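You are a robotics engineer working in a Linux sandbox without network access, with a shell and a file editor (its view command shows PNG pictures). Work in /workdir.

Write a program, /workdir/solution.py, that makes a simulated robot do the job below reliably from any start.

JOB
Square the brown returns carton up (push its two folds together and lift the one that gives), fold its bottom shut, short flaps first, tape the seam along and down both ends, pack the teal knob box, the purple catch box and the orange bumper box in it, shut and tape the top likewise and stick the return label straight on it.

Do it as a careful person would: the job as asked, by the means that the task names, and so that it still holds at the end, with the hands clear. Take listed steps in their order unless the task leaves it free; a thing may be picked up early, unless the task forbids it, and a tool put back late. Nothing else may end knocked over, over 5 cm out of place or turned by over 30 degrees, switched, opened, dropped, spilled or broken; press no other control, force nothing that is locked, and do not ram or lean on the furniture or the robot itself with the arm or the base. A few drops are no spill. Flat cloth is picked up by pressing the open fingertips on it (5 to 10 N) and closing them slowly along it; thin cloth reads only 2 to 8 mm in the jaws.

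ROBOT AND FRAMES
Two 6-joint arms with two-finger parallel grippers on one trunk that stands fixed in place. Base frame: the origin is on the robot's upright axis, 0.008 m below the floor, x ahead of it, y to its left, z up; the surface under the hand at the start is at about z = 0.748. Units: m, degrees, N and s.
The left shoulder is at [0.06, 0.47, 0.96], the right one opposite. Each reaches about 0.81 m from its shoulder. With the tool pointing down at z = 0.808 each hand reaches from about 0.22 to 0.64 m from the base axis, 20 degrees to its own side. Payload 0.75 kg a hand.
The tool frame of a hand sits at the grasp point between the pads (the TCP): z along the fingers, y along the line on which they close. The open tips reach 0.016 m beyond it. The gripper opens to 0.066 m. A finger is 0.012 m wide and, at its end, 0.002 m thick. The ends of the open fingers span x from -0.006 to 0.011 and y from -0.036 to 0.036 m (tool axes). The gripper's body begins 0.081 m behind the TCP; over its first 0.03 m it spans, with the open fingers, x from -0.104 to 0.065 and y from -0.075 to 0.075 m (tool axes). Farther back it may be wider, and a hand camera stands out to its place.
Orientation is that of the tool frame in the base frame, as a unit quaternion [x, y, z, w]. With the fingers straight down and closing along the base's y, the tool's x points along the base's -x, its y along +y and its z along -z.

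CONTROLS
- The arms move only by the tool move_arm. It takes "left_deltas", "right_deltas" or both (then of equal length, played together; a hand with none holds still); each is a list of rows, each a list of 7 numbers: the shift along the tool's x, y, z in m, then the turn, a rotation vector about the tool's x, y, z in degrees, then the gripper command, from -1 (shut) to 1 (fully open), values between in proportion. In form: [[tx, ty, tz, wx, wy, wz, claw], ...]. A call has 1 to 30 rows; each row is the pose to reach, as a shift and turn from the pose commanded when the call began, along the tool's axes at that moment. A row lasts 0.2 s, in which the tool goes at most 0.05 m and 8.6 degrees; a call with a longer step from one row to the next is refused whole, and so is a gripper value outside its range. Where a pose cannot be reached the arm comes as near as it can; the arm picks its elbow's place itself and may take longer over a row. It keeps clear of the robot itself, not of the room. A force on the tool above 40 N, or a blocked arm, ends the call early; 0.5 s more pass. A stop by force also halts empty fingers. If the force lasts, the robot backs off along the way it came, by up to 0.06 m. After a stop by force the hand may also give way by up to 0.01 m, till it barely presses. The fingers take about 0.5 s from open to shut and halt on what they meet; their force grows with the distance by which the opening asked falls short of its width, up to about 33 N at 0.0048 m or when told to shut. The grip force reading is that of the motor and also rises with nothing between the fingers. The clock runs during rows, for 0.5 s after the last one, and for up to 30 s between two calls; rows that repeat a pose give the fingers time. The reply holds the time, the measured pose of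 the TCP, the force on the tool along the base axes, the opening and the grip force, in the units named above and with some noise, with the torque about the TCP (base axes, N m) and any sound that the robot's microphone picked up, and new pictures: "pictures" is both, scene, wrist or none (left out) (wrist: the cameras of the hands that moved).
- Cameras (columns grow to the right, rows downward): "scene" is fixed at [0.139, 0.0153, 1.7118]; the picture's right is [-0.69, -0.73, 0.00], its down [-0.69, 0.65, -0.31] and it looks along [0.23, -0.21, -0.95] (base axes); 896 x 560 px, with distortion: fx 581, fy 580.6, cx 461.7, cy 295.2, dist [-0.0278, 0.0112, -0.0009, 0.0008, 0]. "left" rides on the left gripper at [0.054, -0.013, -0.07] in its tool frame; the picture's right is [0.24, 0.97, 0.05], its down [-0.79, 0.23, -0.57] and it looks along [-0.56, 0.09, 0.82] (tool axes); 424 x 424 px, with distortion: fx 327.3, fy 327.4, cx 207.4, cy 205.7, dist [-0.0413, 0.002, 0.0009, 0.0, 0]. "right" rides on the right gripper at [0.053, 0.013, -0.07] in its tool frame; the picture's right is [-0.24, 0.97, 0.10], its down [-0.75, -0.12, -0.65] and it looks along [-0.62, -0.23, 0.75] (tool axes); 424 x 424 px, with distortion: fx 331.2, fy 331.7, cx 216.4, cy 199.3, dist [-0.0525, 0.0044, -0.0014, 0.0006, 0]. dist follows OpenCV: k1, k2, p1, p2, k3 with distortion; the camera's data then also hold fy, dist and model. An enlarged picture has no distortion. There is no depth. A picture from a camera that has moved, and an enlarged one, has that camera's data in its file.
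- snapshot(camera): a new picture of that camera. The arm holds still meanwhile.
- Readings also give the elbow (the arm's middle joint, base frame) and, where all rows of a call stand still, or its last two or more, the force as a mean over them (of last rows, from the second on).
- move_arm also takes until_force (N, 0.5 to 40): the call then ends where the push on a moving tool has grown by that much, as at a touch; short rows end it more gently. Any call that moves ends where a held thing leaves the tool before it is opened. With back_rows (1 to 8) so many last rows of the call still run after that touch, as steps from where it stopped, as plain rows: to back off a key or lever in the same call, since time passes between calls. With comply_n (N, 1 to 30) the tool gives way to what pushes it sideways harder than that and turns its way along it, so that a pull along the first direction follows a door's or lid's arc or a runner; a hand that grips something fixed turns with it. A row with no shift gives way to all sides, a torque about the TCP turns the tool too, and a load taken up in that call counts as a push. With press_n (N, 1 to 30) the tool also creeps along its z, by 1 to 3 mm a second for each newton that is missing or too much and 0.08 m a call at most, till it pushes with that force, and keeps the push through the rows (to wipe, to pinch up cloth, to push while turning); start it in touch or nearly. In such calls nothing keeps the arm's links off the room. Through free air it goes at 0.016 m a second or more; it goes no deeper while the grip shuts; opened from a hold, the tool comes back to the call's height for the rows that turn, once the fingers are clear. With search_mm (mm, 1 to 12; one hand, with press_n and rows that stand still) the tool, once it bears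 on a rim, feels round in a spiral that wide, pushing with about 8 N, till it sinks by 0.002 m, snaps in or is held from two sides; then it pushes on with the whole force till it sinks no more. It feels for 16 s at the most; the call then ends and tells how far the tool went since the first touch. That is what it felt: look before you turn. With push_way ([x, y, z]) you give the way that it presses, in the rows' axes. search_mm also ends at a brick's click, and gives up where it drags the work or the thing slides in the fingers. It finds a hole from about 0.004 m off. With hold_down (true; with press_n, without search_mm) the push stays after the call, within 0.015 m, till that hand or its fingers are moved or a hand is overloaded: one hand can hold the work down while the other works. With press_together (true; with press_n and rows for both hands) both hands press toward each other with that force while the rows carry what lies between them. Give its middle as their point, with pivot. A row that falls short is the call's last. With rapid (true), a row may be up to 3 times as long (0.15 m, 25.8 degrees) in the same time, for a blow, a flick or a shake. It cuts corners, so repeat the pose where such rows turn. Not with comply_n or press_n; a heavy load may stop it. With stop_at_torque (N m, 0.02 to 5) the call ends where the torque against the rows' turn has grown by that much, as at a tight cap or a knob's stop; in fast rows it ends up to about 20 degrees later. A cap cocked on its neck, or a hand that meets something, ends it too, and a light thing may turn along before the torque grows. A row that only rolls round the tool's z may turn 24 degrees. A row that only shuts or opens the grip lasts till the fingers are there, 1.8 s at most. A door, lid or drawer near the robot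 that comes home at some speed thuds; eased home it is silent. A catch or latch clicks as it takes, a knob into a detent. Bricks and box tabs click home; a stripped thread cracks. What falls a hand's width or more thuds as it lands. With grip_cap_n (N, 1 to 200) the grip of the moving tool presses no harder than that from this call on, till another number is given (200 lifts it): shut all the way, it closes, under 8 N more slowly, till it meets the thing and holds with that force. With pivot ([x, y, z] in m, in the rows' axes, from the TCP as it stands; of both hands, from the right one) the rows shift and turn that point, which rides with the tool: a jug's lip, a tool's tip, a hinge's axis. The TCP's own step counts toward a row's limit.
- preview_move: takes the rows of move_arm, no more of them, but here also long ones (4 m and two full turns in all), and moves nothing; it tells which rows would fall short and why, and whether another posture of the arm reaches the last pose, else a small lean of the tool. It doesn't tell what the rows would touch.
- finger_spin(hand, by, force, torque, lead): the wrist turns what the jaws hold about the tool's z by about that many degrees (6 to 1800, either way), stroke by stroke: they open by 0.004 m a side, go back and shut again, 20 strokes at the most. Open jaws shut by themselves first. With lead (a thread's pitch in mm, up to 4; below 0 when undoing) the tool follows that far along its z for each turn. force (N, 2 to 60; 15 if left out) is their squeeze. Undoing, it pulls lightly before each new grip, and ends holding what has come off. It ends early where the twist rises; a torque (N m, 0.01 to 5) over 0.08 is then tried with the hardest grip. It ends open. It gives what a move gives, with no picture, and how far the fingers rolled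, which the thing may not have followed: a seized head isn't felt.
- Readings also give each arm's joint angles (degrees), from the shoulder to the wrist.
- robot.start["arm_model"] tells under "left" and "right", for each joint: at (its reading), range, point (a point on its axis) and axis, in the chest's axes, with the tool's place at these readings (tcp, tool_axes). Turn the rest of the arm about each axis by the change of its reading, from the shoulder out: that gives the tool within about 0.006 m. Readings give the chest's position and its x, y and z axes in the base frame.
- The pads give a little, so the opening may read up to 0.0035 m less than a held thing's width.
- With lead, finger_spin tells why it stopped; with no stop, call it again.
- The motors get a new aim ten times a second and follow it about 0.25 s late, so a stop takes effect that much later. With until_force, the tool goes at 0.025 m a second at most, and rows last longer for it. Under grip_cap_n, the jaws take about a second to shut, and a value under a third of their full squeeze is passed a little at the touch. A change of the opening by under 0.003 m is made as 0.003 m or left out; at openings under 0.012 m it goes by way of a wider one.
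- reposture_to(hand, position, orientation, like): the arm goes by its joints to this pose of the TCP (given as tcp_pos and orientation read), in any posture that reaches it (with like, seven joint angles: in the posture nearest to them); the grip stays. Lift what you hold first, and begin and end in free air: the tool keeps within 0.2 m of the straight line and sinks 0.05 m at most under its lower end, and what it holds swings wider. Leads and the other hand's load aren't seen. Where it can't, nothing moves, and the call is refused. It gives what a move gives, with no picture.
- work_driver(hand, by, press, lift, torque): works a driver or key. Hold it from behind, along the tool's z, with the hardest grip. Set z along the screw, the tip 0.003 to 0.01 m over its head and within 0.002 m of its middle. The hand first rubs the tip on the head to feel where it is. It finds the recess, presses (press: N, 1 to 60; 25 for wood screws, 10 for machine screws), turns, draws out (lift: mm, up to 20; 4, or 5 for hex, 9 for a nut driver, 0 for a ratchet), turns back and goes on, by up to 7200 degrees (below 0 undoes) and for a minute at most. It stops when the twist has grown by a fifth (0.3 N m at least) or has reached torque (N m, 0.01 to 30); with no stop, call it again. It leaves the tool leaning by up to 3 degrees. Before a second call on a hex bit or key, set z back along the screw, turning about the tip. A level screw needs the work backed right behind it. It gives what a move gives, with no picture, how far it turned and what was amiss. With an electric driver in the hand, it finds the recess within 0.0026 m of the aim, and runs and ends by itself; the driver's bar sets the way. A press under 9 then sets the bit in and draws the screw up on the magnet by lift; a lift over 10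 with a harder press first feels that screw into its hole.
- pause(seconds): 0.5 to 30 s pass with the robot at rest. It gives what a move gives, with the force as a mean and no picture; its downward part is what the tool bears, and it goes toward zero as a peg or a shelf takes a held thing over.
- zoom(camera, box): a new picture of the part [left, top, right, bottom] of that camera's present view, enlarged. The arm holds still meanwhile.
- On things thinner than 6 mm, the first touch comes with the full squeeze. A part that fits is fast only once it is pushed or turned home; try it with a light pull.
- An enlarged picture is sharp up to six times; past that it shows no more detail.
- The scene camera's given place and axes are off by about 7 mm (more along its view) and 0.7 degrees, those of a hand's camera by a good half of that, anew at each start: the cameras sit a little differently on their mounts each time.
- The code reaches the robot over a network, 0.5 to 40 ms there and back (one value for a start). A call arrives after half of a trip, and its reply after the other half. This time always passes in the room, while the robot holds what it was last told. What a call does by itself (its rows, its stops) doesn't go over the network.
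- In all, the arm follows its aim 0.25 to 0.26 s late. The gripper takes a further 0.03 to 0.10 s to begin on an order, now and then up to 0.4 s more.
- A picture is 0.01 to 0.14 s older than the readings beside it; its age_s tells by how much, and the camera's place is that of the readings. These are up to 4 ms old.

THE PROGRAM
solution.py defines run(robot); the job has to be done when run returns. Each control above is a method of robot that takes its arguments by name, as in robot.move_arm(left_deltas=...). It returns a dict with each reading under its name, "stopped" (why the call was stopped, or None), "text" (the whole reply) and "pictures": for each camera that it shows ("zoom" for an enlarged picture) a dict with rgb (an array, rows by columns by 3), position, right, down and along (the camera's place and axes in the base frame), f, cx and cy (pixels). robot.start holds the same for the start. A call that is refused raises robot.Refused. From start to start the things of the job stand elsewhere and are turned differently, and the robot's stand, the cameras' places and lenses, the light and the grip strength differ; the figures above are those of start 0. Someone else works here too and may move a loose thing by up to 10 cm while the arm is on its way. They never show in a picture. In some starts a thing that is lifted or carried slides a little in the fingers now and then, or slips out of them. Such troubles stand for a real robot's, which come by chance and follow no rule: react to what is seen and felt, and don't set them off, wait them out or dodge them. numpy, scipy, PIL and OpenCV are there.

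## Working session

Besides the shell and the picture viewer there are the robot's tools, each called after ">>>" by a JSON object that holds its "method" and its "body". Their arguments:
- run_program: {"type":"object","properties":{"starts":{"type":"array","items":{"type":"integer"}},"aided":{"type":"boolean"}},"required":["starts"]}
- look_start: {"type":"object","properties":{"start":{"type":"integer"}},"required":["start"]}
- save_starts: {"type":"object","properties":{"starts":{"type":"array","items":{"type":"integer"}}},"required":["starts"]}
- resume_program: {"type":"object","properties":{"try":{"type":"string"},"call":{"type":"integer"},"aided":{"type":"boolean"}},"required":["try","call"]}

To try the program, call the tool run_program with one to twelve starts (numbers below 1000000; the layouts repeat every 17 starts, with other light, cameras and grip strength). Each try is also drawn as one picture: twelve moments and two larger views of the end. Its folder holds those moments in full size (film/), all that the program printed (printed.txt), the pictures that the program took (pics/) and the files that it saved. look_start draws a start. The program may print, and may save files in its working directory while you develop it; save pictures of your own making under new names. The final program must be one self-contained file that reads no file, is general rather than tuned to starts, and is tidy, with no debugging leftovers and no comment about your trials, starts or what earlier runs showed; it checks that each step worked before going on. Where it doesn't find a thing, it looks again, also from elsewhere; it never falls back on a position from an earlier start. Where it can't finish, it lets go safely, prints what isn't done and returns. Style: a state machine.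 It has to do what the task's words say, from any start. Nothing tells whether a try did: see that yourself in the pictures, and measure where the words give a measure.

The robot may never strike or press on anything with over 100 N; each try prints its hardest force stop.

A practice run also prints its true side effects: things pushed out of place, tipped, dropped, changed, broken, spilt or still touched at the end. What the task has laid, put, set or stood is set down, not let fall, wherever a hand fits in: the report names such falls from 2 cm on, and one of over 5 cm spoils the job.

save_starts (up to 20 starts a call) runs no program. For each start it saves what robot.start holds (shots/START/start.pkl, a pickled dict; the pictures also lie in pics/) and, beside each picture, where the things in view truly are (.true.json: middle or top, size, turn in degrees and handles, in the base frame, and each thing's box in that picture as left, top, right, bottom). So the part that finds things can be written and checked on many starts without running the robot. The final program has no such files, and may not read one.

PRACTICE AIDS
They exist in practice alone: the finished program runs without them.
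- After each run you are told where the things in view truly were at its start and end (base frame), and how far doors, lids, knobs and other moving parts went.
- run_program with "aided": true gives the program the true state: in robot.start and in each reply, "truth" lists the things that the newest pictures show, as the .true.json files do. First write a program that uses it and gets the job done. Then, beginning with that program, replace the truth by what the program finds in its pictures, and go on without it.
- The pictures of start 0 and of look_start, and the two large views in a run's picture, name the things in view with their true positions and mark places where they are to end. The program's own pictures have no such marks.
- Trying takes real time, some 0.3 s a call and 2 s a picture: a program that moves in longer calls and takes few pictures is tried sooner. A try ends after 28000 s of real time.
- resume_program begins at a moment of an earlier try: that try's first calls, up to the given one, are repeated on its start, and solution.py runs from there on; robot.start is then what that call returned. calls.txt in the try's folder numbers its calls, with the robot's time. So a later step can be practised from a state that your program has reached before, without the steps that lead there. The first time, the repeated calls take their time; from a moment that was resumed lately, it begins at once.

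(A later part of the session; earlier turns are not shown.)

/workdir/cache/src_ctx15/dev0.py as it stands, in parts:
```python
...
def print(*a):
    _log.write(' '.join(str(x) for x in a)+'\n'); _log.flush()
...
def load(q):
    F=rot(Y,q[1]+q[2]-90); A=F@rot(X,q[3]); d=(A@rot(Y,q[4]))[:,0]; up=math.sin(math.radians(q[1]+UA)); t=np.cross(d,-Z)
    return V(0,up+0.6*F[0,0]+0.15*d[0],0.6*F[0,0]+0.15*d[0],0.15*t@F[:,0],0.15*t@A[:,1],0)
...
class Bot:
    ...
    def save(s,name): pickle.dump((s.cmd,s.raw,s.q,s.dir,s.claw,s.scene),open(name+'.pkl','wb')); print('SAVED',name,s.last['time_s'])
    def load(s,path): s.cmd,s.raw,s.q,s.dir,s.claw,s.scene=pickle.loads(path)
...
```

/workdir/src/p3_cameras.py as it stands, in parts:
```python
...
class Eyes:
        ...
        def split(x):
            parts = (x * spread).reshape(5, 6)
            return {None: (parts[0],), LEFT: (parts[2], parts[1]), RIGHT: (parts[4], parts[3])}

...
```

```bash
cd /workdir && cat src/p9c_job.py
```

```text
# ---------------------------------------------------------------- the job

MOST_SETBACKS = 9  # in one state before the job is given up
MOST_VISITS = 25  # to one state for one task
MOST_MOVES = 7  # of the carton for one task
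SQUARING, BOTTOM, TURNING, TOP = "squaring up", "taping the bottom shut", "turning over", "taping the top shut"
WORDING = {LABEL: f"sticking the {LABEL} on straight", **{name: f"packing the {name}" for name in BOXES}}


class State(enum.Enum):
    SURVEY = enum.auto()
    MAKE_ROOM = enum.auto()
    OPEN_UP = enum.auto()
    SQUARE = enum.auto()
    SET_IN_PLACE = enum.auto()
    SPREAD_LONG = enum.auto()
    FOLD_SHORT = enum.auto()
    CREASE_SHORT = enum.auto()
    FOLD_LONG = enum.auto()
    TAKE_GUN = enum.auto()
    TAPE = enum.auto()
    RETURN_GUN = enum.auto()
    CHECK_TAPE = enum.auto()
    TURN_OVER = enum.auto()
    PACK = enum.auto()
    TAKE_LABEL = enum.auto()
    STICK_LABEL = enum.auto()
    RUB_LABEL = enum.auto()
    RECOVER = enum.auto()
    WITHDRAW = enum.auto()
    DONE = enum.auto()


class Job:
    """The state machine. Each state has a method of its name that returns the next state.

    A state that finds that its step has not worked raises Setback; it is then begun anew by way of RECOVER.
    """

    def __init__(self, robot):
        self.mover = Mover(robot)
        self.bench = Bench(self.mover)
        self.to_do = [SQUARING, BOTTOM, TURNING, *BOXES, TOP, LABEL]
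        self.flaps, self.taping = SHORT_FLAPS + LONG_FLAPS, Taping()  # still to be folded and taped on this side
        self.spot = None  # where the carton is to stand for the next task
        self.gun_home = self.gun_left_at = None
        self.interrupted = State.SURVEY
        self.visits, self.setbacks, self.moves = Counter(), Counter(), Counter()

    @property
    def carton(self):
        return self.bench.things[CARTON]

    def step(self, state):
        """A state as it is used for the present task."""
        return state, len(self.to_do)

    def in_place(self):
        """Whether the carton stands where the next task can be done."""
        if self.carton.posture != self.spot.posture:
            return False
        return alike(self.carton.params, self.spot.params, 0.8) or self.to_do[0] != TURNING and min(
            standing_ease(self.bench, self.carton), work_ease(self.mover, self.carton)) > 0.35

    def next_work(self):
        """The state that goes on with the carton once it stands in place."""
        if self.to_do[0] not in (BOTTOM, TOP):
            return State.TURN_OVER if self.to_do[0] == TURNING else State.PACK
        if not self.flaps:
            return State.TAKE_GUN
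        if self.flaps[0] in LONG_FLAPS:
            return State.FOLD_LONG
        if self.carton.flaps[self.flaps[0]] >= HALF_FOLDED:
            return State.CREASE_SHORT
        caught = self.setbacks[self.step(State.FOLD_SHORT)] > self.visits[self.step(State.SPREAD_LONG)]
        return State.SPREAD_LONG if caught and max(self.carton.flaps[LONG_FLAPS]) > 0.5 else State.FOLD_SHORT

    def holds(self, name):
        return any(arm.cargo.name == name for arm in self.mover.arms.values())

    def advance(self, state):
        """Carries out a state and returns the next one."""
        self.visits[self.step(state)] += state not in (State.RECOVER, State.WITHDRAW)
        try:
            require(self.visits[self.step(state)] <= MOST_VISITS, "the work does not get on")
            return getattr(self, state.name.lower())()
        except Exception as trouble:  # whatever it is, the hands are to let go safely
            return self.set_back(state, trouble)

    def set_back(self, state, trouble):
        """Counts a setback; after too many in one step, the job is wound up."""
        print(f"Setback in {state.name}: {trouble}")
        if state is not State.RECOVER:
            self.interrupted = state
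        self.setbacks[self.step(self.interrupted)] += 1
        if self.setbacks[self.step(self.interrupted)] > MOST_SETBACKS:
            if self.interrupted is State.WITHDRAW:
                return State.DONE
            self.interrupted = State.WITHDRAW
        return State.RECOVER

    def survey(self):
        for hand in HANDS:
            self.mover.anchor(hand)
        self.bench.survey(self.setbacks[self.step(State.SURVEY)])
        self.gun_home = self.gun_left_at = self.bench.things[GUN].params
        LOG("edge", self.bench.edge)
        return State.MAKE_ROOM

    def make_room(self):
        bench = self.bench
        goal = place_to_open(bench)
        LOG("drag", (goal - bench.things[FLAT].params)[:2])
        clear_boxes(bench, opening_room(self.mover, goal))
        if np.linalg.norm(goal - bench.things[FLAT].params) > 0.01:
            drag_flat(bench, goal)
        return State.OPEN_UP

    def open_up(self):
        pop_open(self.bench, (0, -0.0012, 0.0006)[self.setbacks[self.step(State.OPEN_UP)] % 3])
        return State.SQUARE

    def square(self):
        overfold(self.bench)
        require(abs(self.carton.corner - 90) < 10, "the carton is not square")
        self.to_do.remove(SQUARING)
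        return State.SET_IN_PLACE

    def set_in_place(self):
        bench, carton, task = self.bench, self.carton, self.to_do[0]
        if self.spot is None:
            posture = BOTTOM_UP if task == BOTTOM else UPRIGHT
            self.spot = turning_spot(bench, carton) if task == TURNING else work_spot(bench, posture)
        if self.in_place():
            return self.next_work()
        self.moves[task] += 1
        require(self.moves[task] <= MOST_MOVES, "the carton does not come to stand where it should")
        if task in (BOTTOM, TEAL) and min(carton.flaps[LONG_FLAPS]) < UNFOLDED:
            stand = next_stand(bench, self.spot)
            clear_boxes(bench, [stand.footprint(), self.spot.footprint(HAND_ROOM)])
            carry_by_flap(bench, stand)
        else:
            room = sliding_room(carton, self.spot) + turning_room(self.spot) * (task == TURNING)
            clear_boxes(bench, room, [name for name in BOXES if name in self.to_do])
            slide(bench, self.spot)
        return State.SET_IN_PLACE

    def spread_long(self):
        spread_flaps(self.bench)
        return State.SET_IN_PLACE

    def fold_short(self):
        fold_flap(self.bench, self.flaps[0])
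        return State.SET_IN_PLACE

    def crease_short(self):
        enough = CREASED[self.flaps[0]] - 2 * self.setbacks[self.step(State.CREASE_SHORT)]
        require(crease_flap(self.bench, self.flaps[0]) >= enough, "a short flap has sprung back")
        self.flaps.pop(0)
        return State.SET_IN_PLACE

    def fold_long(self):
        fold_flap(self.bench, self.flaps[0])
        self.flaps.pop(0)
        return State.SET_IN_PLACE

    def take_gun(self):
        if not self.holds(GUN):
            grip_gun(self.bench)
            found = self.bench.things[GUN].params
            if self.gun_left_at is not None and not alike(found, self.gun_left_at):
                self.gun_home = found  # someone else has given it a new place
            self.gun_left_at = None
            lift_gun(self.bench)
        return State.TAPE if self.taping.to_do else State.RETURN_GUN

    def tape(self):
        if not self.holds(GUN):
            return State.TAKE_GUN
        if self.in_place():
            tape_seam(self.bench, self.taping)
        return State.RETURN_GUN

    def return_gun(self):
        if self.holds(GUN):
            lay_gun(self.bench, self.gun_home)
        found = self.bench.look(GUN, [RIGHT]).params
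        if not alike(found, self.gun_home, 1.8):
            return State.TAKE_GUN
        self.gun_left_at = found
        return State.CHECK_TAPE

    def check_tape(self):
        if self.taping.to_do:
            return State.SET_IN_PLACE
        self.taping.to_do = missing_strokes(self.bench, self.taping, self.setbacks[self.step(State.CHECK_TAPE)])
        require(not self.taping.to_do, "some tape is missing")
        self.flaps, self.taping, self.spot = SHORT_FLAPS + LONG_FLAPS, Taping(), None
        return State.SET_IN_PLACE if self.to_do.pop(0) == BOTTOM else State.TAKE_LABEL

    def turn_over(self):
        if self.in_place():
            clear_boxes(self.bench, turning_room(self.carton))
            turn_over(self.bench)
        if self.carton.posture == UPRIGHT:
            self.to_do.remove(TURNING)
            self.spot = None
        return State.SET_IN_PLACE

    def pack(self):
        pack_box(self.bench, self.bench.things[self.to_do[0]])
        self.to_do.pop(0)
        return State.PACK if self.to_do[0] in BOXES else State.FOLD_SHORT

    def take_label(self):
        take_label(self.bench)
        return State.STICK_LABEL

    def stick_label(self):
        if not self.holds(LABEL):
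            return State.TAKE_LABEL
        stick_label(self.bench)
        return State.RUB_LABEL

    def rub_label(self):
        if abs(rub_label(self.bench)) < 5:
            self.to_do.remove(LABEL)
        return State.WITHDRAW

    def recover(self):
        self.bench.free_hands()
        for hand, arm in self.mover.arms.items():
            if arm.cargo.name in BOXES:
                put_box_back(self.bench, hand)
        if self.interrupted is not State.WITHDRAW:
            self.bench.find_carton()
        if self.interrupted in (State.OPEN_UP, State.SQUARE):
            return State.OPEN_UP if CARTON in self.bench.things else State.MAKE_ROOM
        if self.interrupted in (State.SPREAD_LONG, State.FOLD_SHORT, State.CREASE_SHORT, State.FOLD_LONG, State.PACK):
            return State.SET_IN_PLACE
        return self.interrupted

    def withdraw(self):
        if self.holds(GUN):
            lay_gun(self.bench, self.gun_home)
        for hand, arm in self.mover.arms.items():
            if arm.cargo is not EMPTY:
                self.mover.let_down([hand])
                self.bench.free_hands()
        self.bench.park()
        return State.DONE
```

```bash
cd /workdir && cat PIC; ls runs/098_start520/pics | wc -l; ls runs/098_start520/pics | head -20; grep -n . runs/098_start520/calls.txt | sed -n '1,8p' | cut -c1-250; wc -l runs/098_start520/calls.txt; grep -n "zoom\|snapshot" runs/098_start520/calls.txt | tail -40 | cut -c1-160; ls exp | head -100
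```

```text
#!/usr/bin/env python3
# PIC run call... : paths of the pictures taken by these calls
import sys,glob
r=glob.glob('/workdir/runs/'+sys.argv[1].replace('_','_start'))[0]
pics=[p for p in sorted(glob.glob(r+'/pics/*.png'),key=lambda p:int(p.split('/')[-1].split('_')[0])) if '/000_' not in p]
calls=[int(l.split()[0]) for l in open(r+'/calls.txt') if l.split()[3] in('snapshot','zoom')]
print(*[pics[calls.index(int(c))] for c in sys.argv[2:]])
494
000_left.json
000_left.png
000_right.json
000_right.png
000_scene.json
000_scene.png
005_left.json
005_left.png
006_right.json
006_right.png
009_left.json
009_left.png
010_right.json
010_right.png
014_left.json
014_left.png
015_right.json
015_right.png
018_left.json
018_left.png
1:1 0.8 s reposture_to
2:2 1.5 s reposture_to
3:3 7.7 s move_arm
4:4 7.7 s snapshot
5:5 7.8 s snapshot
6:6 14.0 s move_arm
7:7 14.0 s snapshot
8:8 14.0 s snapshot
708 runs/098_start520/calls.txt
588:588 1240.6 s snapshot
596:596 1261.0 s zoom
597:597 1261.1 s snapshot
610:610 1291.1 s zoom
611:611 1291.2 s snapshot
614:614 1300.2 s zoom
615:615 1300.3 s snapshot
616:616 1300.3 s snapshot
619:619 1305.5 s zoom
620:620 1305.6 s snapshot
621:621 1305.6 s snapshot
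624:624 1310.2 s zoom
625:625 1310.3 s snapshot
626:626 1310.3 s snapshot
634:634 1320.4 s zoom
635:635 1320.4 s snapshot
636:636 1320.5 s snapshot
639:639 1330.5 s zoom
640:640 1330.6 s snapshot
647:647 1352.1 s zoom
648:648 1352.2 s snapshot
650:650 1356.6 s zoom
651:651 1356.7 s snapshot
653:653 1358.5 s zoom
654:654 1358.5 s snapshot
665:665 1386.0 s zoom
666:666 1386.0 s snapshot
670:670 1397.0 s zoom
671:671 1397.1 s snapshot
672:672 1397.1 s snapshot
676:676 1412.2 s zoom
677:677 1412.2 s snapshot
684:684 1430.6 s zoom
685:685 1430.6 s snapshot
696:696 1459.6 s zoom
697:697 1459.6 s snapshot
698:698 1459.6 s snapshot
705:705 1493.5 s zoom
706:706 1493.5 s snapshot
707:707 1493.6 s snapshot
ba.py
c1.py
dev.py
e1.py
e10.py
e11.py
e12.py
e13.py
e14.py
e15.py
e16.py
e17.py
e18.py
e19.py
e2.py
e20.py
e21.py
e22.py
e23.py
e24.py
e25.py
e26.py
e27.py
e28.py
e3.py
e4.py
e5.py
e6.py
e7.py
e8.py
e9.py
fric.py
g1.py
kp.py
probe.py
t.py
t_523.py
t_bear.py
t_carton.py
t_find.py
t_gun.py
t_gun2.py
t_incarton.py
t_label.py
t_left.py
t_open.py
t_open2.py
t_packed.py
t_right.py
t_spread.py
t_walls.py
x.py
x1.py
x2.py
```

```bash
cd /workdir && cat src/p6_bench.py
```

```text
# ---------------------------------------------------------------- the opened carton

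CARTON, TABLE = "carton", "table"
LYING, BOTTOM_UP, UPRIGHT = 90, 0, 180  # its postures, by its roll about its length
FAR_END, LEFT_SIDE, NEAR_END, RIGHT_SIDE = SIDES = range(4)  # a quarter turn apart
SHORT_FLAPS, LONG_FLAPS = [FAR_END, NEAR_END], [RIGHT_SIDE, LEFT_SIDE]
END_FACE = HALF_LENGTH + BOARD
TAPE_HALF = vec(END_FACE, 0.024, 0.0003)


class Carton:
    """The opened carton: x, y, yaw, table height, corner angle and its four upper flaps' angles.

    While it lies on a long wall, x and y are those of that wall's middle.
    """

    def __init__(self, posture, params, taped=False):
        self.posture, self.params, self.taped = posture, params, taped
        self.yaw, self.corner, self.flaps = params[2], params[4], params[5:]
        self.along, self.across = heading(self.yaw), heading(self.yaw + 90)
        self.centre, self.axes = pose_of(params)
        if posture == LYING:
            self.axes = self.axes @ turn(0, 90)
            self.centre += BOARD * Z + HALF_WIDTH * self.axes @ heading(self.corner)
        else:
            self.centre += (HALF_HEIGHT + BOARD / 2 + FLAP * (posture == BOTTOM_UP)) * Z

    def with_params(self, params):
        return Carton(self.posture, params, self.taped)

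    def with_flaps(self, sides, angle):
        return self.with_params(np.r_[self.params[:5], np.where(np.isin(SIDES, sides), angle, self.flaps)])

    def part_way(self, other, share):
        """The carton as it is, on a share of the way to another's place."""
        return self.with_params(np.r_[(self.params + share * (other.params - self.params))[:3], self.params[3:]])

    def toward(self, other, share, height):
        """The centre, at a height, and the yaw on a share of the way to another's place."""
        x, y, yaw = self.part_way(other, share).params[:3]
        return vec(x, y, height), yaw

    def top(self, along=0.0, across=0.0, up=0.0):
        """A point, from the middle of the upper face as it is when shut."""
        return self.centre + self.axes @ vec(along, across, up + HALF_HEIGHT + BOARD / 2)

    def footprint(self, spare=0.02):
        """The space that it takes up when standing, with some to spare."""
        return Slab(self.centre, self.axes, vec(END_FACE + spare, HALF_WIDTH + spare, 0.2))

    def hinge(self, side):
        """The middle of an upper flap's crease, and axes whose x points out of the carton."""
        if side in LONG_FLAPS:
            middle, axes, height = HALF_WIDTH * heading(self.corner + 90 * side - 90), turn(2, 90 * side), HALF_HEIGHT
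        else:
            middle, axes = HALF_LENGTH * heading(90 * side), turn(2, self.corner + 90 * side - 90)
            height = HALF_HEIGHT - BOARD
        return self.centre + self.axes @ (middle + axes @ vec(BOARD / 2, 0, height)), self.axes @ axes

    def outline(self):
        parts = [sheet_outline(Slab(self.top(up=0.002), self.axes, TAPE_HALF), (9, 2))] * self.taped
        for side in SIDES:
            hinge, axes = self.hinge(side)
            short = side in SHORT_FLAPS
            length, height, count = (HALF_WIDTH, HALF_HEIGHT - BOARD, 9) if short else (HALF_LENGTH, HALF_HEIGHT, 11)
            flap, bent = vec(BOARD / 2, length - BOARD * short, FLAP / 2), axes @ turn(1, -self.flaps[side])
            wall = Slab(hinge - height * axes[:, 2], axes, vec(BOARD / 2, length, height))
            parts += [slab_outline(wall, (0, count * (self.posture == UPRIGHT), 6)),
                      slab_outline(Slab(hinge + FLAP / 2 * bent[:, 2], bent, flap), (0, count, 7))]
            if self.posture != UPRIGHT:
                parts.append(slab_outline(Slab(hinge - (2 * height + FLAP / 2) * axes[:, 2], axes, flap),
                                          (0, count, 4)))
        return assemble(parts)

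    @property
    def slabs(self):
        return self.outline.slabs

    @property
    def looseness(self):
        """What a mishap may have changed in its shape."""
        if self.taped:
            return {}
        if self.posture == LYING:
            return {"corners": range(15, 125, 5)}
        return {"flaps": np.flatnonzero(self.flaps < FOLDED)}

    def sighted(self, views, others, flaps=(), corners=()):
        """The carton as the views show it, and how well they do (0: not at all).

        The flaps named may be at any angle, and its corner angle any of those given.
        """
        fitter = Fitter(lambda params: self.with_params(params).outline, views, others)
        leeway = vec(0.01, 0.01, 4, 0, 3, *[3 * (self.posture != LYING and not self.taped)] * 4)

        def swept(params, index, values):
            return fitter.search([np.r_[params[:index], value, params[index + 1:]] for value in values], blur=0.002)[0]

        def settled(params):
            for side in flaps:
                params = swept(params, 5 + side, range(-12, 115, 3))
            return fitter.refine(params, leeway)

        starts = [np.r_[self.params[:4], corner, self.flaps] for corner in corners or [self.corner]]
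        fit = settled(fitter.locate(starts, leeway, 0.024, (-3, 0, 3)) if corners
                      else fitter.refine(self.params, leeway))
        for radius, turns, step in ((0.01, (-3, 0, 3), 0.003), (0.03, (-8, -4, 0, 4, 8), 0.005),
                                    (0.14, range(-36, 37, 4), 0.008)):
            squared = [np.r_[fit[:4], 90, fit[5:]]] * bool(abs(fit[4] - 90) > 5)
            other = fitter.locate([fit, *squared], leeway, radius, turns, step, 2)
            if fitter.support(other) > fitter.support(fit) + fitter.doubt(other):
                fit = settled(other)
        LOG("carton", fit, fitter.support(fit))
        return self.with_params(fit), fitter.support(fit) * (fitter.support(fit) > 0.18)


# ---------------------------------------------------------------- the bench

SURVEY_JOINTS = {
    LEFT: [(-60, 15, 107, 77, 42, 29), (-53, 12, 93, 13, 60, -63), (-40, 9, 110, -44, 31, -23),
           (-14, -10, 139, -84, 29, -105), (-31, 29, 60, -59, 60, -119), (-17, 28, 62, -53, 76, -13),
           (-10, 2, 114, -37, 82, -2)],
    RIGHT: [(22, -23, 142, -52, 29, -72), (51, 25, 97, -82, 75, -54), (41, 18, 89, -9, 61, 67),
            (14, 14, 78, 45, 61, 120), (35, 24, 72, 16, 67, 33), (5, 20, 81, 59, 87, -2),
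            (10, -30, 150, 78, 39, -5)]}


def block(low, high):
    return Slab((vec(*low) + high) / 2, np.eye(3), (vec(*high) - low) / 2)


def easiest(choices, *ratings):
    """The first choice that is easy by all ratings, else the first that is about the easiest; and its worst rating."""
    best, best_ease = None, -np.inf
    for choice in choices:
        ease, to_beat = np.inf, best_ease + 0.04
        for rate in ratings:
            if ease > to_beat:
                ease = min(ease, rate(choice))
        if ease > to_beat:
            best, best_ease = choice, ease
        if best_ease >= 0.6:
            break
    return best, best_ease


def alike(params, other, leeway=1):
    """Whether two places of a thing are much the same."""
    return np.linalg.norm((params - other)[:3] / (0.02, 0.02, 10)) < leeway


def bearing(hand, point):
    """The azimuth of a point from a hand's shoulder."""
    return azimuth_of(point - SHOULDER[hand])


class Bench:
    """What is known of the table and the things on it, and the looking that keeps it true."""

    def __init__(self, mover):
        self.mover, self.eyes = mover, Eyes(mover)
        self.things = things_of_the_job()
        self.table = self.edge = self.own_area = None
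        self.views = []  # of the latest look
        self.rivals = []  # how else the carton may have ended up, should the present step go wrong
        mover.obstacles["unknown"] = [block((0.1, -1, 0), (1.3, 1, 0.86)), block((0.6, -1, 0), (1.3, 1, 1))]

    def others(self, *names):
        return [slab for other in self.things if other not in names for slab in self.mover.obstacles.get(other, [])]

    def room(self, slabs, names):
        """The least gap between some slabs and the things named."""
        points = np.vstack([self.things[name].outline.points for name in names])
        return min(distance_to(slab, points).min() for slab in slabs)

    def box_ease(self, slabs):
        """Rates a space as easy if no box is in it, else as fairly so, since boxes can be moved."""
        return 0.61 - 0.08 * sum(self.room(slabs, [name]) < 0.002 for name in BOXES)

    def note(self, name, thing=None):
        """Records where a thing now is."""
        self.things[name] = thing or self.things[name]
        self.mover.obstacles[name] = self.things[name].slabs
        if name == CARTON:
            self.mover.obstacles.pop(FLAT, None)

    def survey(self, attempt):
        """Looks at the table from all round, calibrates the arms and cameras and finds the things.

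        Each further attempt adds views from other places to those of the last one.
        """
        views = self.views = self.views[-17:]
        aside = 8 * sin(80 * attempt) * vec(1, 0, 0, 0, 0, 1)
        for pair in zip(*SURVEY_JOINTS.values()):
            self.mover.travel(hold=2, **{h: [Waypoint(*forward(h, aside + q), OPEN)] for h, q in zip(HANDS, pair)})
            views += [self.eyes.wrist(hand) for hand in HANDS]
        self.park()
        views += [self.eyes.scene(vec(0.47, y, 0.75), 0.29) for y in (0.22, -0.1, -0.42)]
        self.table = table_height(self.eyes.calibrate(views))
        DUMP("survey", views)
        for name, thing in self.things.items():
            thing.params = None
            if not thing.find(views, self.table, self.others(name)):
                raise Setback(f"the {name} was not found")
            self.note(name)
        foot, facing = self.things[GUIDE].pose
        self.edge = min(table_edge(views, self.table, self.others(GUN)), foot[0] - 0.33,
                        *(self.things[name].outline.points[:, 0].min() for name in BOXES))
        corners = np.vstack([thing.outline.points[:, :2] for thing in self.things.values()])
        self.own_area = cv2.convexHull(np.vstack([corners, corners * (0, 1) + (self.edge, 0)]).astype(np.float32))
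        border = max(self.things[name].params[1] for name in BOXES) + 0.06
        self.mover.obstacles[TABLE] = [block((0.15, -1, 0), (1.3, 1, self.table))]
        self.mover.obstacles["unknown"] = [
            placed(Slab(LEAFLET.centre - 0.05 * LEAFLET.axes[:, 2], LEAFLET.axes, vec(0.15, 0.25, 0.05)), foot, facing),
            block((0.15, border, 0), (1.3, 1, self.table + 0.03)),
            block(self.things[LABEL].pose[0] + (-0.03, 0.08, 0), (1.3, 1, self.table + 0.08)),
            block(foot + (-0.05, 0.55, 0), (1.3, 1, self.table + 0.27)),
            block((foot[0] + 0.2, -1, 0), (1.3, 1, self.table + 0.3))]

    def park(self, hands=HANDS):
        """Folds arms back to where they hide least of the table from the scene camera."""
        spots = level_grid((0.28, -0.6), (0.76, 0.36), 0.75, 0.05)
        goals = {}
        for hand in hands:
            arm = self.mover.arms[hand]
            choices = [vec(waist * MIRROR[hand][0], -35, 125, 0, 80, 0) for waist in range(0, -121, -20)]
            q = min(choices, key=lambda q: behind_balls(self.eyes.overview.place, spots, *arm.balls(q)).sum())
            if rows_apart(q, arm.q) > 2:
                goals[hand] = [Waypoint(*forward(hand, q), arm.claw, bend=1)]
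        self.mover.travel(**goals)

    def watch(self, target, hands=HANDS, aside=0, facing=Z):
        """Draws hands back to where their cameras show a place on a face and they hardly hide it."""
        around = target + level_grid((-0.12, -0.12), (0.13, 0.13), 0, 0.04)
        goals = {}
        for hand in hands:
            arm = self.mover.arms[hand]

            def cost(waypoint):
                slant = max(0.55 - unit(waypoint.place + waypoint.axes @ CAMERA_PLACE - target) @ facing, 0)
                q = inverse(hand, waypoint.place, waypoint.axes)
                hidden = behind_balls(self.eyes.overview.place, around, *arm.balls(q)).mean()
                rows = abs((q - arm.q) / JOINT_STEP).max()
                return 2 * hidden + 3 * slant + rows / 60 - self.mover.ease(hand, [waypoint])

            choices = []
            for swing, pitch, distance in itertools.product((-35, -15, 5, 25), (36, 48, 60), (0.3, 0.4, 0.5)):
                azimuth = bearing(hand, target) - MIRROR[hand][0] * (swing + aside)
                axes = aim(azimuth, pitch + 34)
                choices.append(Waypoint(target - distance * aim(azimuth, pitch)[:, 2] - axes @ CAMERA_PLACE,
                                        axes, OPEN))
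            if self.mover.ease(hand, best := [min(choices, key=cost)]) > 0:
                goals[hand] = best
        self.mover.travel(hold=2, **goals)

    def middle(self, name):
        thing = self.things[name]
        return thing.top() if name == CARTON else np.mean([slab.centre for slab in thing.slabs], axis=0)

    def glance(self, name, hands, **loose):
        """Whether a thing is found in what the scene camera and some hands' cameras now show."""
        thing = self.things[name]
        views = [self.eyes.scene(self.middle(name), 0.3 if name in (FLAT, CARTON, GUN) else 0.2)]
        self.views = views = views + [self.eyes.wrist(hand) for hand in hands]
        DUMP(name.split()[0], views, thing=thing.params, posture=getattr(thing, "posture", None), taped=getattr(thing, "taped", None), others=self.others(name), loose=loose)
        if name == CARTON:
            thing, support = thing.sighted(views, self.others(name), **loose)
        else:
            support = thing.find(views, self.table, self.others(name))
        if support:
            self.note(name, thing)
        return support > 0

    def look(self, name, hands=HANDS, step_back=False, **loose):
        """Sees where a thing now is; from other places too, where the present views fail or surprise."""
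        known, expected = self.things[name], self.things[name].params
        for attempt in range(step_back, 4):
            if attempt > step_back:
                hands = self.mover.empty(HANDS)
            if attempt:
                self.watch(self.middle(name), hands, (0, 0, -20, 20)[attempt])
            if self.glance(name, hands, **loose) and (attempt or alike(self.things[name].params, expected)):
                return self.things[name]
            known.params = expected
            self.note(name, known)
        raise Setback(f"the {name} was not found")

    def approach(self, name, plan, watching=()):
        """Brings the hands to the start of a plan, made anew as long as the thing is seen to have moved.

        `plan` gives a list of waypoints for each hand; the last such plan is returned.
        A hand that has no part in it is parked, unless it is watching.
        """
        paths = plan()
        for _ in range(4):
            self.park(self.mover.empty(set(HANDS) - {*paths, *watching}))
            self.mover.travel(hold=2, **paths)
            expected, last_paths = self.things[name].params, paths
            found = self.look(name, self.mover.empty([*paths, *watching])).params
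            paths = plan()
            if all(self.mover.arms[hand].ready_for(path) for hand, path in paths.items()):
                return paths
            if alike(found, expected, 0.15):
                return last_paths
        raise Setback(f"the {name} does not stay in one place")

    def find_carton(self):
        """Looks which of its possible postures the carton has after a mishap."""
        guesses = [self.things[CARTON], *self.rivals] if CARTON in self.things else self.rivals
        if not guesses:
            return
        hands, middle = self.mover.empty(HANDS), guesses[-1].centre
        self.watch(middle, hands)
        views = [self.eyes.scene(middle, 0.35), *map(self.eyes.wrist, hands)]
        others = self.others(CARTON, FLAT)
        carton, support = max((guess.sighted(views, others, **guess.looseness) for guess in guesses),
                              key=lambda fit: fit[1])
        flat = self.things[FLAT]
        if guesses[0].posture == LYING and not guesses[0].taped and flat.find(views, self.table, others) > support:
            self.things.pop(CARTON, None)
            self.mover.obstacles.pop(CARTON, None)
            self.note(FLAT)
        else:
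            require(support, "the carton was not found")
            self.note(CARTON, carton)
        self.rivals = []

    def lift(self, hand, cargo, height):
        """Makes sure that a hand has got hold of a thing, and lifts it."""
        self.mover.arms[hand].cargo = cargo
        self.mover.check_hold(hand)
        del self.mover.obstacles[cargo.name]
        start = self.mover.arms[hand].waypoint
        rises = ([moved(start, 0.015 * Z), moved(start, 0.035 * Z + by), moved(start, height * Z + by)]
                 for by in [NOUGHT] + [0.025 * heading(way) for way in range(0, 360, 45) if cargo.name in BOXES])
        self.mover.go(0.08, **{hand: easiest(rises, lambda path: self.mover.ease(hand, path[2:]))[0]})
        self.mover.check_hold(hand)

    def free_hands(self):
        """Sets the carton down, notes what has been dropped, and takes the hands up out of the work."""
        mover = self.mover
        carrying = [hand for hand in HANDS if mover.arms[hand].cargo.name == CARTON and mover.holding(hand)]
        if carrying:
            mover.let_down(carrying)
        for hand, arm in mover.arms.items():
            mover.anchor(hand)
            name = arm.cargo.name
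            if name and not mover.holding(hand):
                if name != CARTON:
                    (place, axes), thing = arm.pose, self.things[name]
                    thing.params = np.r_[(place + axes @ arm.cargo.centre)[:2], thing.params[2:]]
                arm.cargo = EMPTY
                self.note(name)
            if arm.cargo is EMPTY:
                mover.shift(**{hand: 0.008 * Z})
                mover.grip(hand, OPEN if mover.opening(hand) > 0.001 else SHUT, grip_cap_n=200)
        for hand, arm in mover.arms.items():
            backs = [moved(arm.waypoint, 0.005 * Z - by * arm.pose[1][:, 2] * (arm.cargo is EMPTY))
                     for by in (0.05, 0.02)]
            rises = [[back, moved(back, up * Z)] for back in backs for up in (0.01, 0.03, 0.07, 0.12, 0.17)]
            if mover.clearance(hand, arm.q) < SAFE_GAP:
                mover.go(0.08, **{hand: easiest(rises, lambda path: mover.ease(hand, path[1:]))[0]})
```

```bash
cd /workdir && cat runs/098_start520/pics/006_right.json; ls runs/098_start520/pics | tail -30 | tr '\n' ' '; cat > exp/t_ends.py <<'EOF'
import glob, json, os, sys, numpy as np
for run in sorted(glob.glob('runs/'+os.environ.get('RUNS','098*'))):
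    out=[]
    for p in sorted(glob.glob(run+'/pics/*_right.json'), key=lambda p:int(p.split('/')[-1].split('_')[0])):
        d=json.load(open(p)); n=int(p.split('/')[-1].split('_')[0])
        c=d.get('camera',d)
        if n>40 and c['along'][0]<-0.15 and c['position'][0]>0.5:
            out.append((n,np.round(c['position'],2).tolist()))
    print(run,out)
EOF
python3 exp/t_ends.py
```

```text
{"position": [0.3541, -0.4531, 1.0465], "right": [-0.7028, -0.4757, -0.529], "down": [-0.5892, 0.806, 0.0579], "along": [0.3988, 0.3523, -0.8466], "f": 306.0, "cx": 199.3, "cy": 217.2, "fy": 305.8, "dist": [-0.076, 0.0002, -0.0005, 0.0003, 0], "model": "radial", "age_s": 0.037}718_zoom.json 718_zoom.png 719_right.json 719_right.png 723_zoom.json 723_zoom.png 724_left.json 724_left.png 725_right.json 725_right.png 730_zoom.json 730_zoom.png 731_left.json 731_left.png 738_zoom.json 738_zoom.png 739_right.json 739_right.png 750_zoom.json 750_zoom.png 751_left.json 751_left.png 752_right.json 752_right.png 760_zoom.json 760_zoom.png 761_left.json 761_left.png 762_right.json 762_right.png runs/098_start520 [(157, [0.53, -0.29, 1.11]), (254, [0.51, -0.1, 1.13]), (521, [0.55, -0.28, 1.03])]
runs/098_start521 []
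runs/098_start522 [(138, [0.5, -0.28, 1.1])]
runs/098_start523 [(131, [0.53, -0.27, 1.1]), (206, [0.51, -0.1, 1.13])]
runs/098_start524 []
runs/098_start525 []
runs/098_start526 [(115, [0.53, -0.27, 1.1]), (427, [0.5, -0.28, 1.02])]
runs/098_start527 []
runs/098_start530 [(444, [0.5, -0.27, 1.03])]
runs/098_start531 []
runs/098_start533 []
runs/098_start536 []
```

```bash
cd /workdir && cat runs/098_start520/pics/724_left.json; echo; cat runs/098_start520/pics/725_right.json; echo; cat mont.py; python3 mont.py v/a.jpg 3 420 runs/098_start520/pics/72[345]_*.png
```

```text
{"position": [0.0543, 0.0198, 1.083], "right": [0.0328, 0.9989, -0.0326], "down": [0.5257, 0.0105, 0.8506], "along": [0.8501, -0.045, -0.5248], "f": 317.6, "cx": 216.1, "cy": 211.3, "fy": 316.7, "dist": [-0.05, 0.0126, 0.0017, -0.0004, 0], "model": "radial", "age_s": 0.032}
{"position": [0.538, -0.4752, 1.0266], "right": [-0.971, 0.1501, 0.1859], "down": [0.2388, 0.5822, 0.7772], "along": [0.0083, 0.7991, -0.6012], "f": 306.0, "cx": 199.3, "cy": 217.2, "fy": 305.8, "dist": [-0.076, 0.0002, -0.0005, 0.0003, 0], "model": "radial", "age_s": 0.03}
#!/usr/bin/env python3
"""mont.py out cols width files... : montage"""
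import sys
from PIL import Image, ImageDraw
out,cols,w=sys.argv[1],int(sys.argv[2]),int(sys.argv[3])
ims=[]
for f in sys.argv[4:]:
    im=Image.open(f).convert('RGB'); im=im.resize((w,int(im.height*w/im.width)),Image.LANCZOS)
    d=ImageDraw.Draw(im); n=f.split('/')[-1][:-4]; d.rectangle([0,0,7*len(n),12],fill='black'); d.text((1,0),n,fill='yellow'); ims.append(im)
rows=[ims[i:i+cols] for i in range(0,len(ims),cols)]
W=Image.new('RGB',(w*cols,sum(max(i.height for i in r) for r in rows)))
y=0
for r in rows:
    for k,i in enumerate(r): W.paste(i,(k*w,y))
    y+=max(i.height for i in r)
W.save(out,quality=90)
```

View /workdir/v/a.jpg

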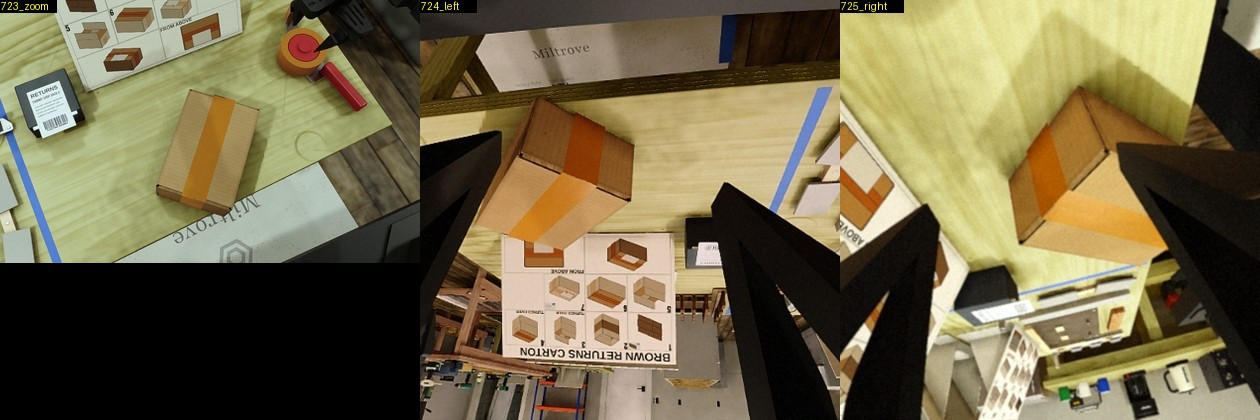

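```bash
cd /workdir && cat > exp/t_ends.py <<'EOF'
"""RUNS='098*' python3 exp/t_ends.py : montages v/endsK.jpg of the tape checks (last of bottom, last of top) and the end view"""
import glob, json, os, sys, numpy as np
from PIL import Image, ImageDraw
rows=[]
for run in sorted(glob.glob('runs/'+os.environ.get('RUNS','098*'))):
    out=[]
    for p in sorted(glob.glob(run+'/pics/*_right.json'), key=lambda p:int(p.split('/')[-1].split('_')[0])):
        c=json.load(open(p)); n=int(p.split('/')[-1].split('_')[0])
        lp=run+'/pics/%03d_left.json'%(n-1); zp=run+'/pics/%03d_zoom.json'%(n-2)
        if n>150 and os.path.exists(lp) and os.path.exists(zp):
            az=np.degrees(np.arctan2(c['along'][1],c['along'][0]))
            if az>70 and c['position'][0]>0.42 and c['position'][1]<-0.3: out.append(n)
    groups=[n for n,m in zip(out,out[1:]+[9999]) if m-n>130]
    print(run,out,groups)
    ims=[]
    for n in groups[-2:]:
        ims+=[Image.open(run+'/pics/%03d_left.png'%(n-1)).rotate(180), Image.open(run+'/pics/%03d_right.png'%n).rotate(180)]
    z=sorted(glob.glob(run+'/pics/*_zoom.png'), key=lambda p:int(p.split('/')[-1].split('_')[0]))[-1]
    im=Image.open(z); w,h=im.size; ims.append(im.crop((w//2-h*3//8,h//8,w//2+h*3//8,h*7//8)))
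    R=Image.new('RGB',(5*300,300))
    for k,im in enumerate(ims): R.paste(im.convert('RGB').resize((300,300),Image.LANCZOS),(300*k,0))
    d=ImageDraw.Draw(R); d.rectangle([0,0,110,12],fill='black'); d.text((1,0),run[5:],fill='yellow')
    rows.append(R)
for k in range(0,len(rows),4):
    W=Image.new('RGB',(1500,300*len(rows[k:k+4])))
    for j,R in enumerate(rows[k:k+4]): W.paste(R,(0,300*j))
    W.save('v/ends%d.jpg'%(k//4),quality=88)
EOF
python3 exp/t_ends.py
```

```text
runs/098_start520 [346, 351, 668, 673, 678, 725] [351, 725]
runs/098_start521 [294, 298, 585] [298, 585]
runs/098_start522 [316, 320, 607] [320, 607]
runs/098_start523 [291, 296, 301] [301]
runs/098_start524 [270, 274, 579] [274, 579]
runs/098_start525 [270, 275, 281, 333, 350, 624] [350, 624]
runs/098_start526 [270, 274, 592] [274, 592]
runs/098_start527 [289, 294, 584] [294, 584]
runs/098_start530 [283, 287, 605, 610, 615, 665] [287, 665]
runs/098_start531 [295, 299, 626] [299, 626]
runs/098_start533 [282, 286, 591] [286, 591]
runs/098_start536 [274, 278, 598] [278, 598]
```

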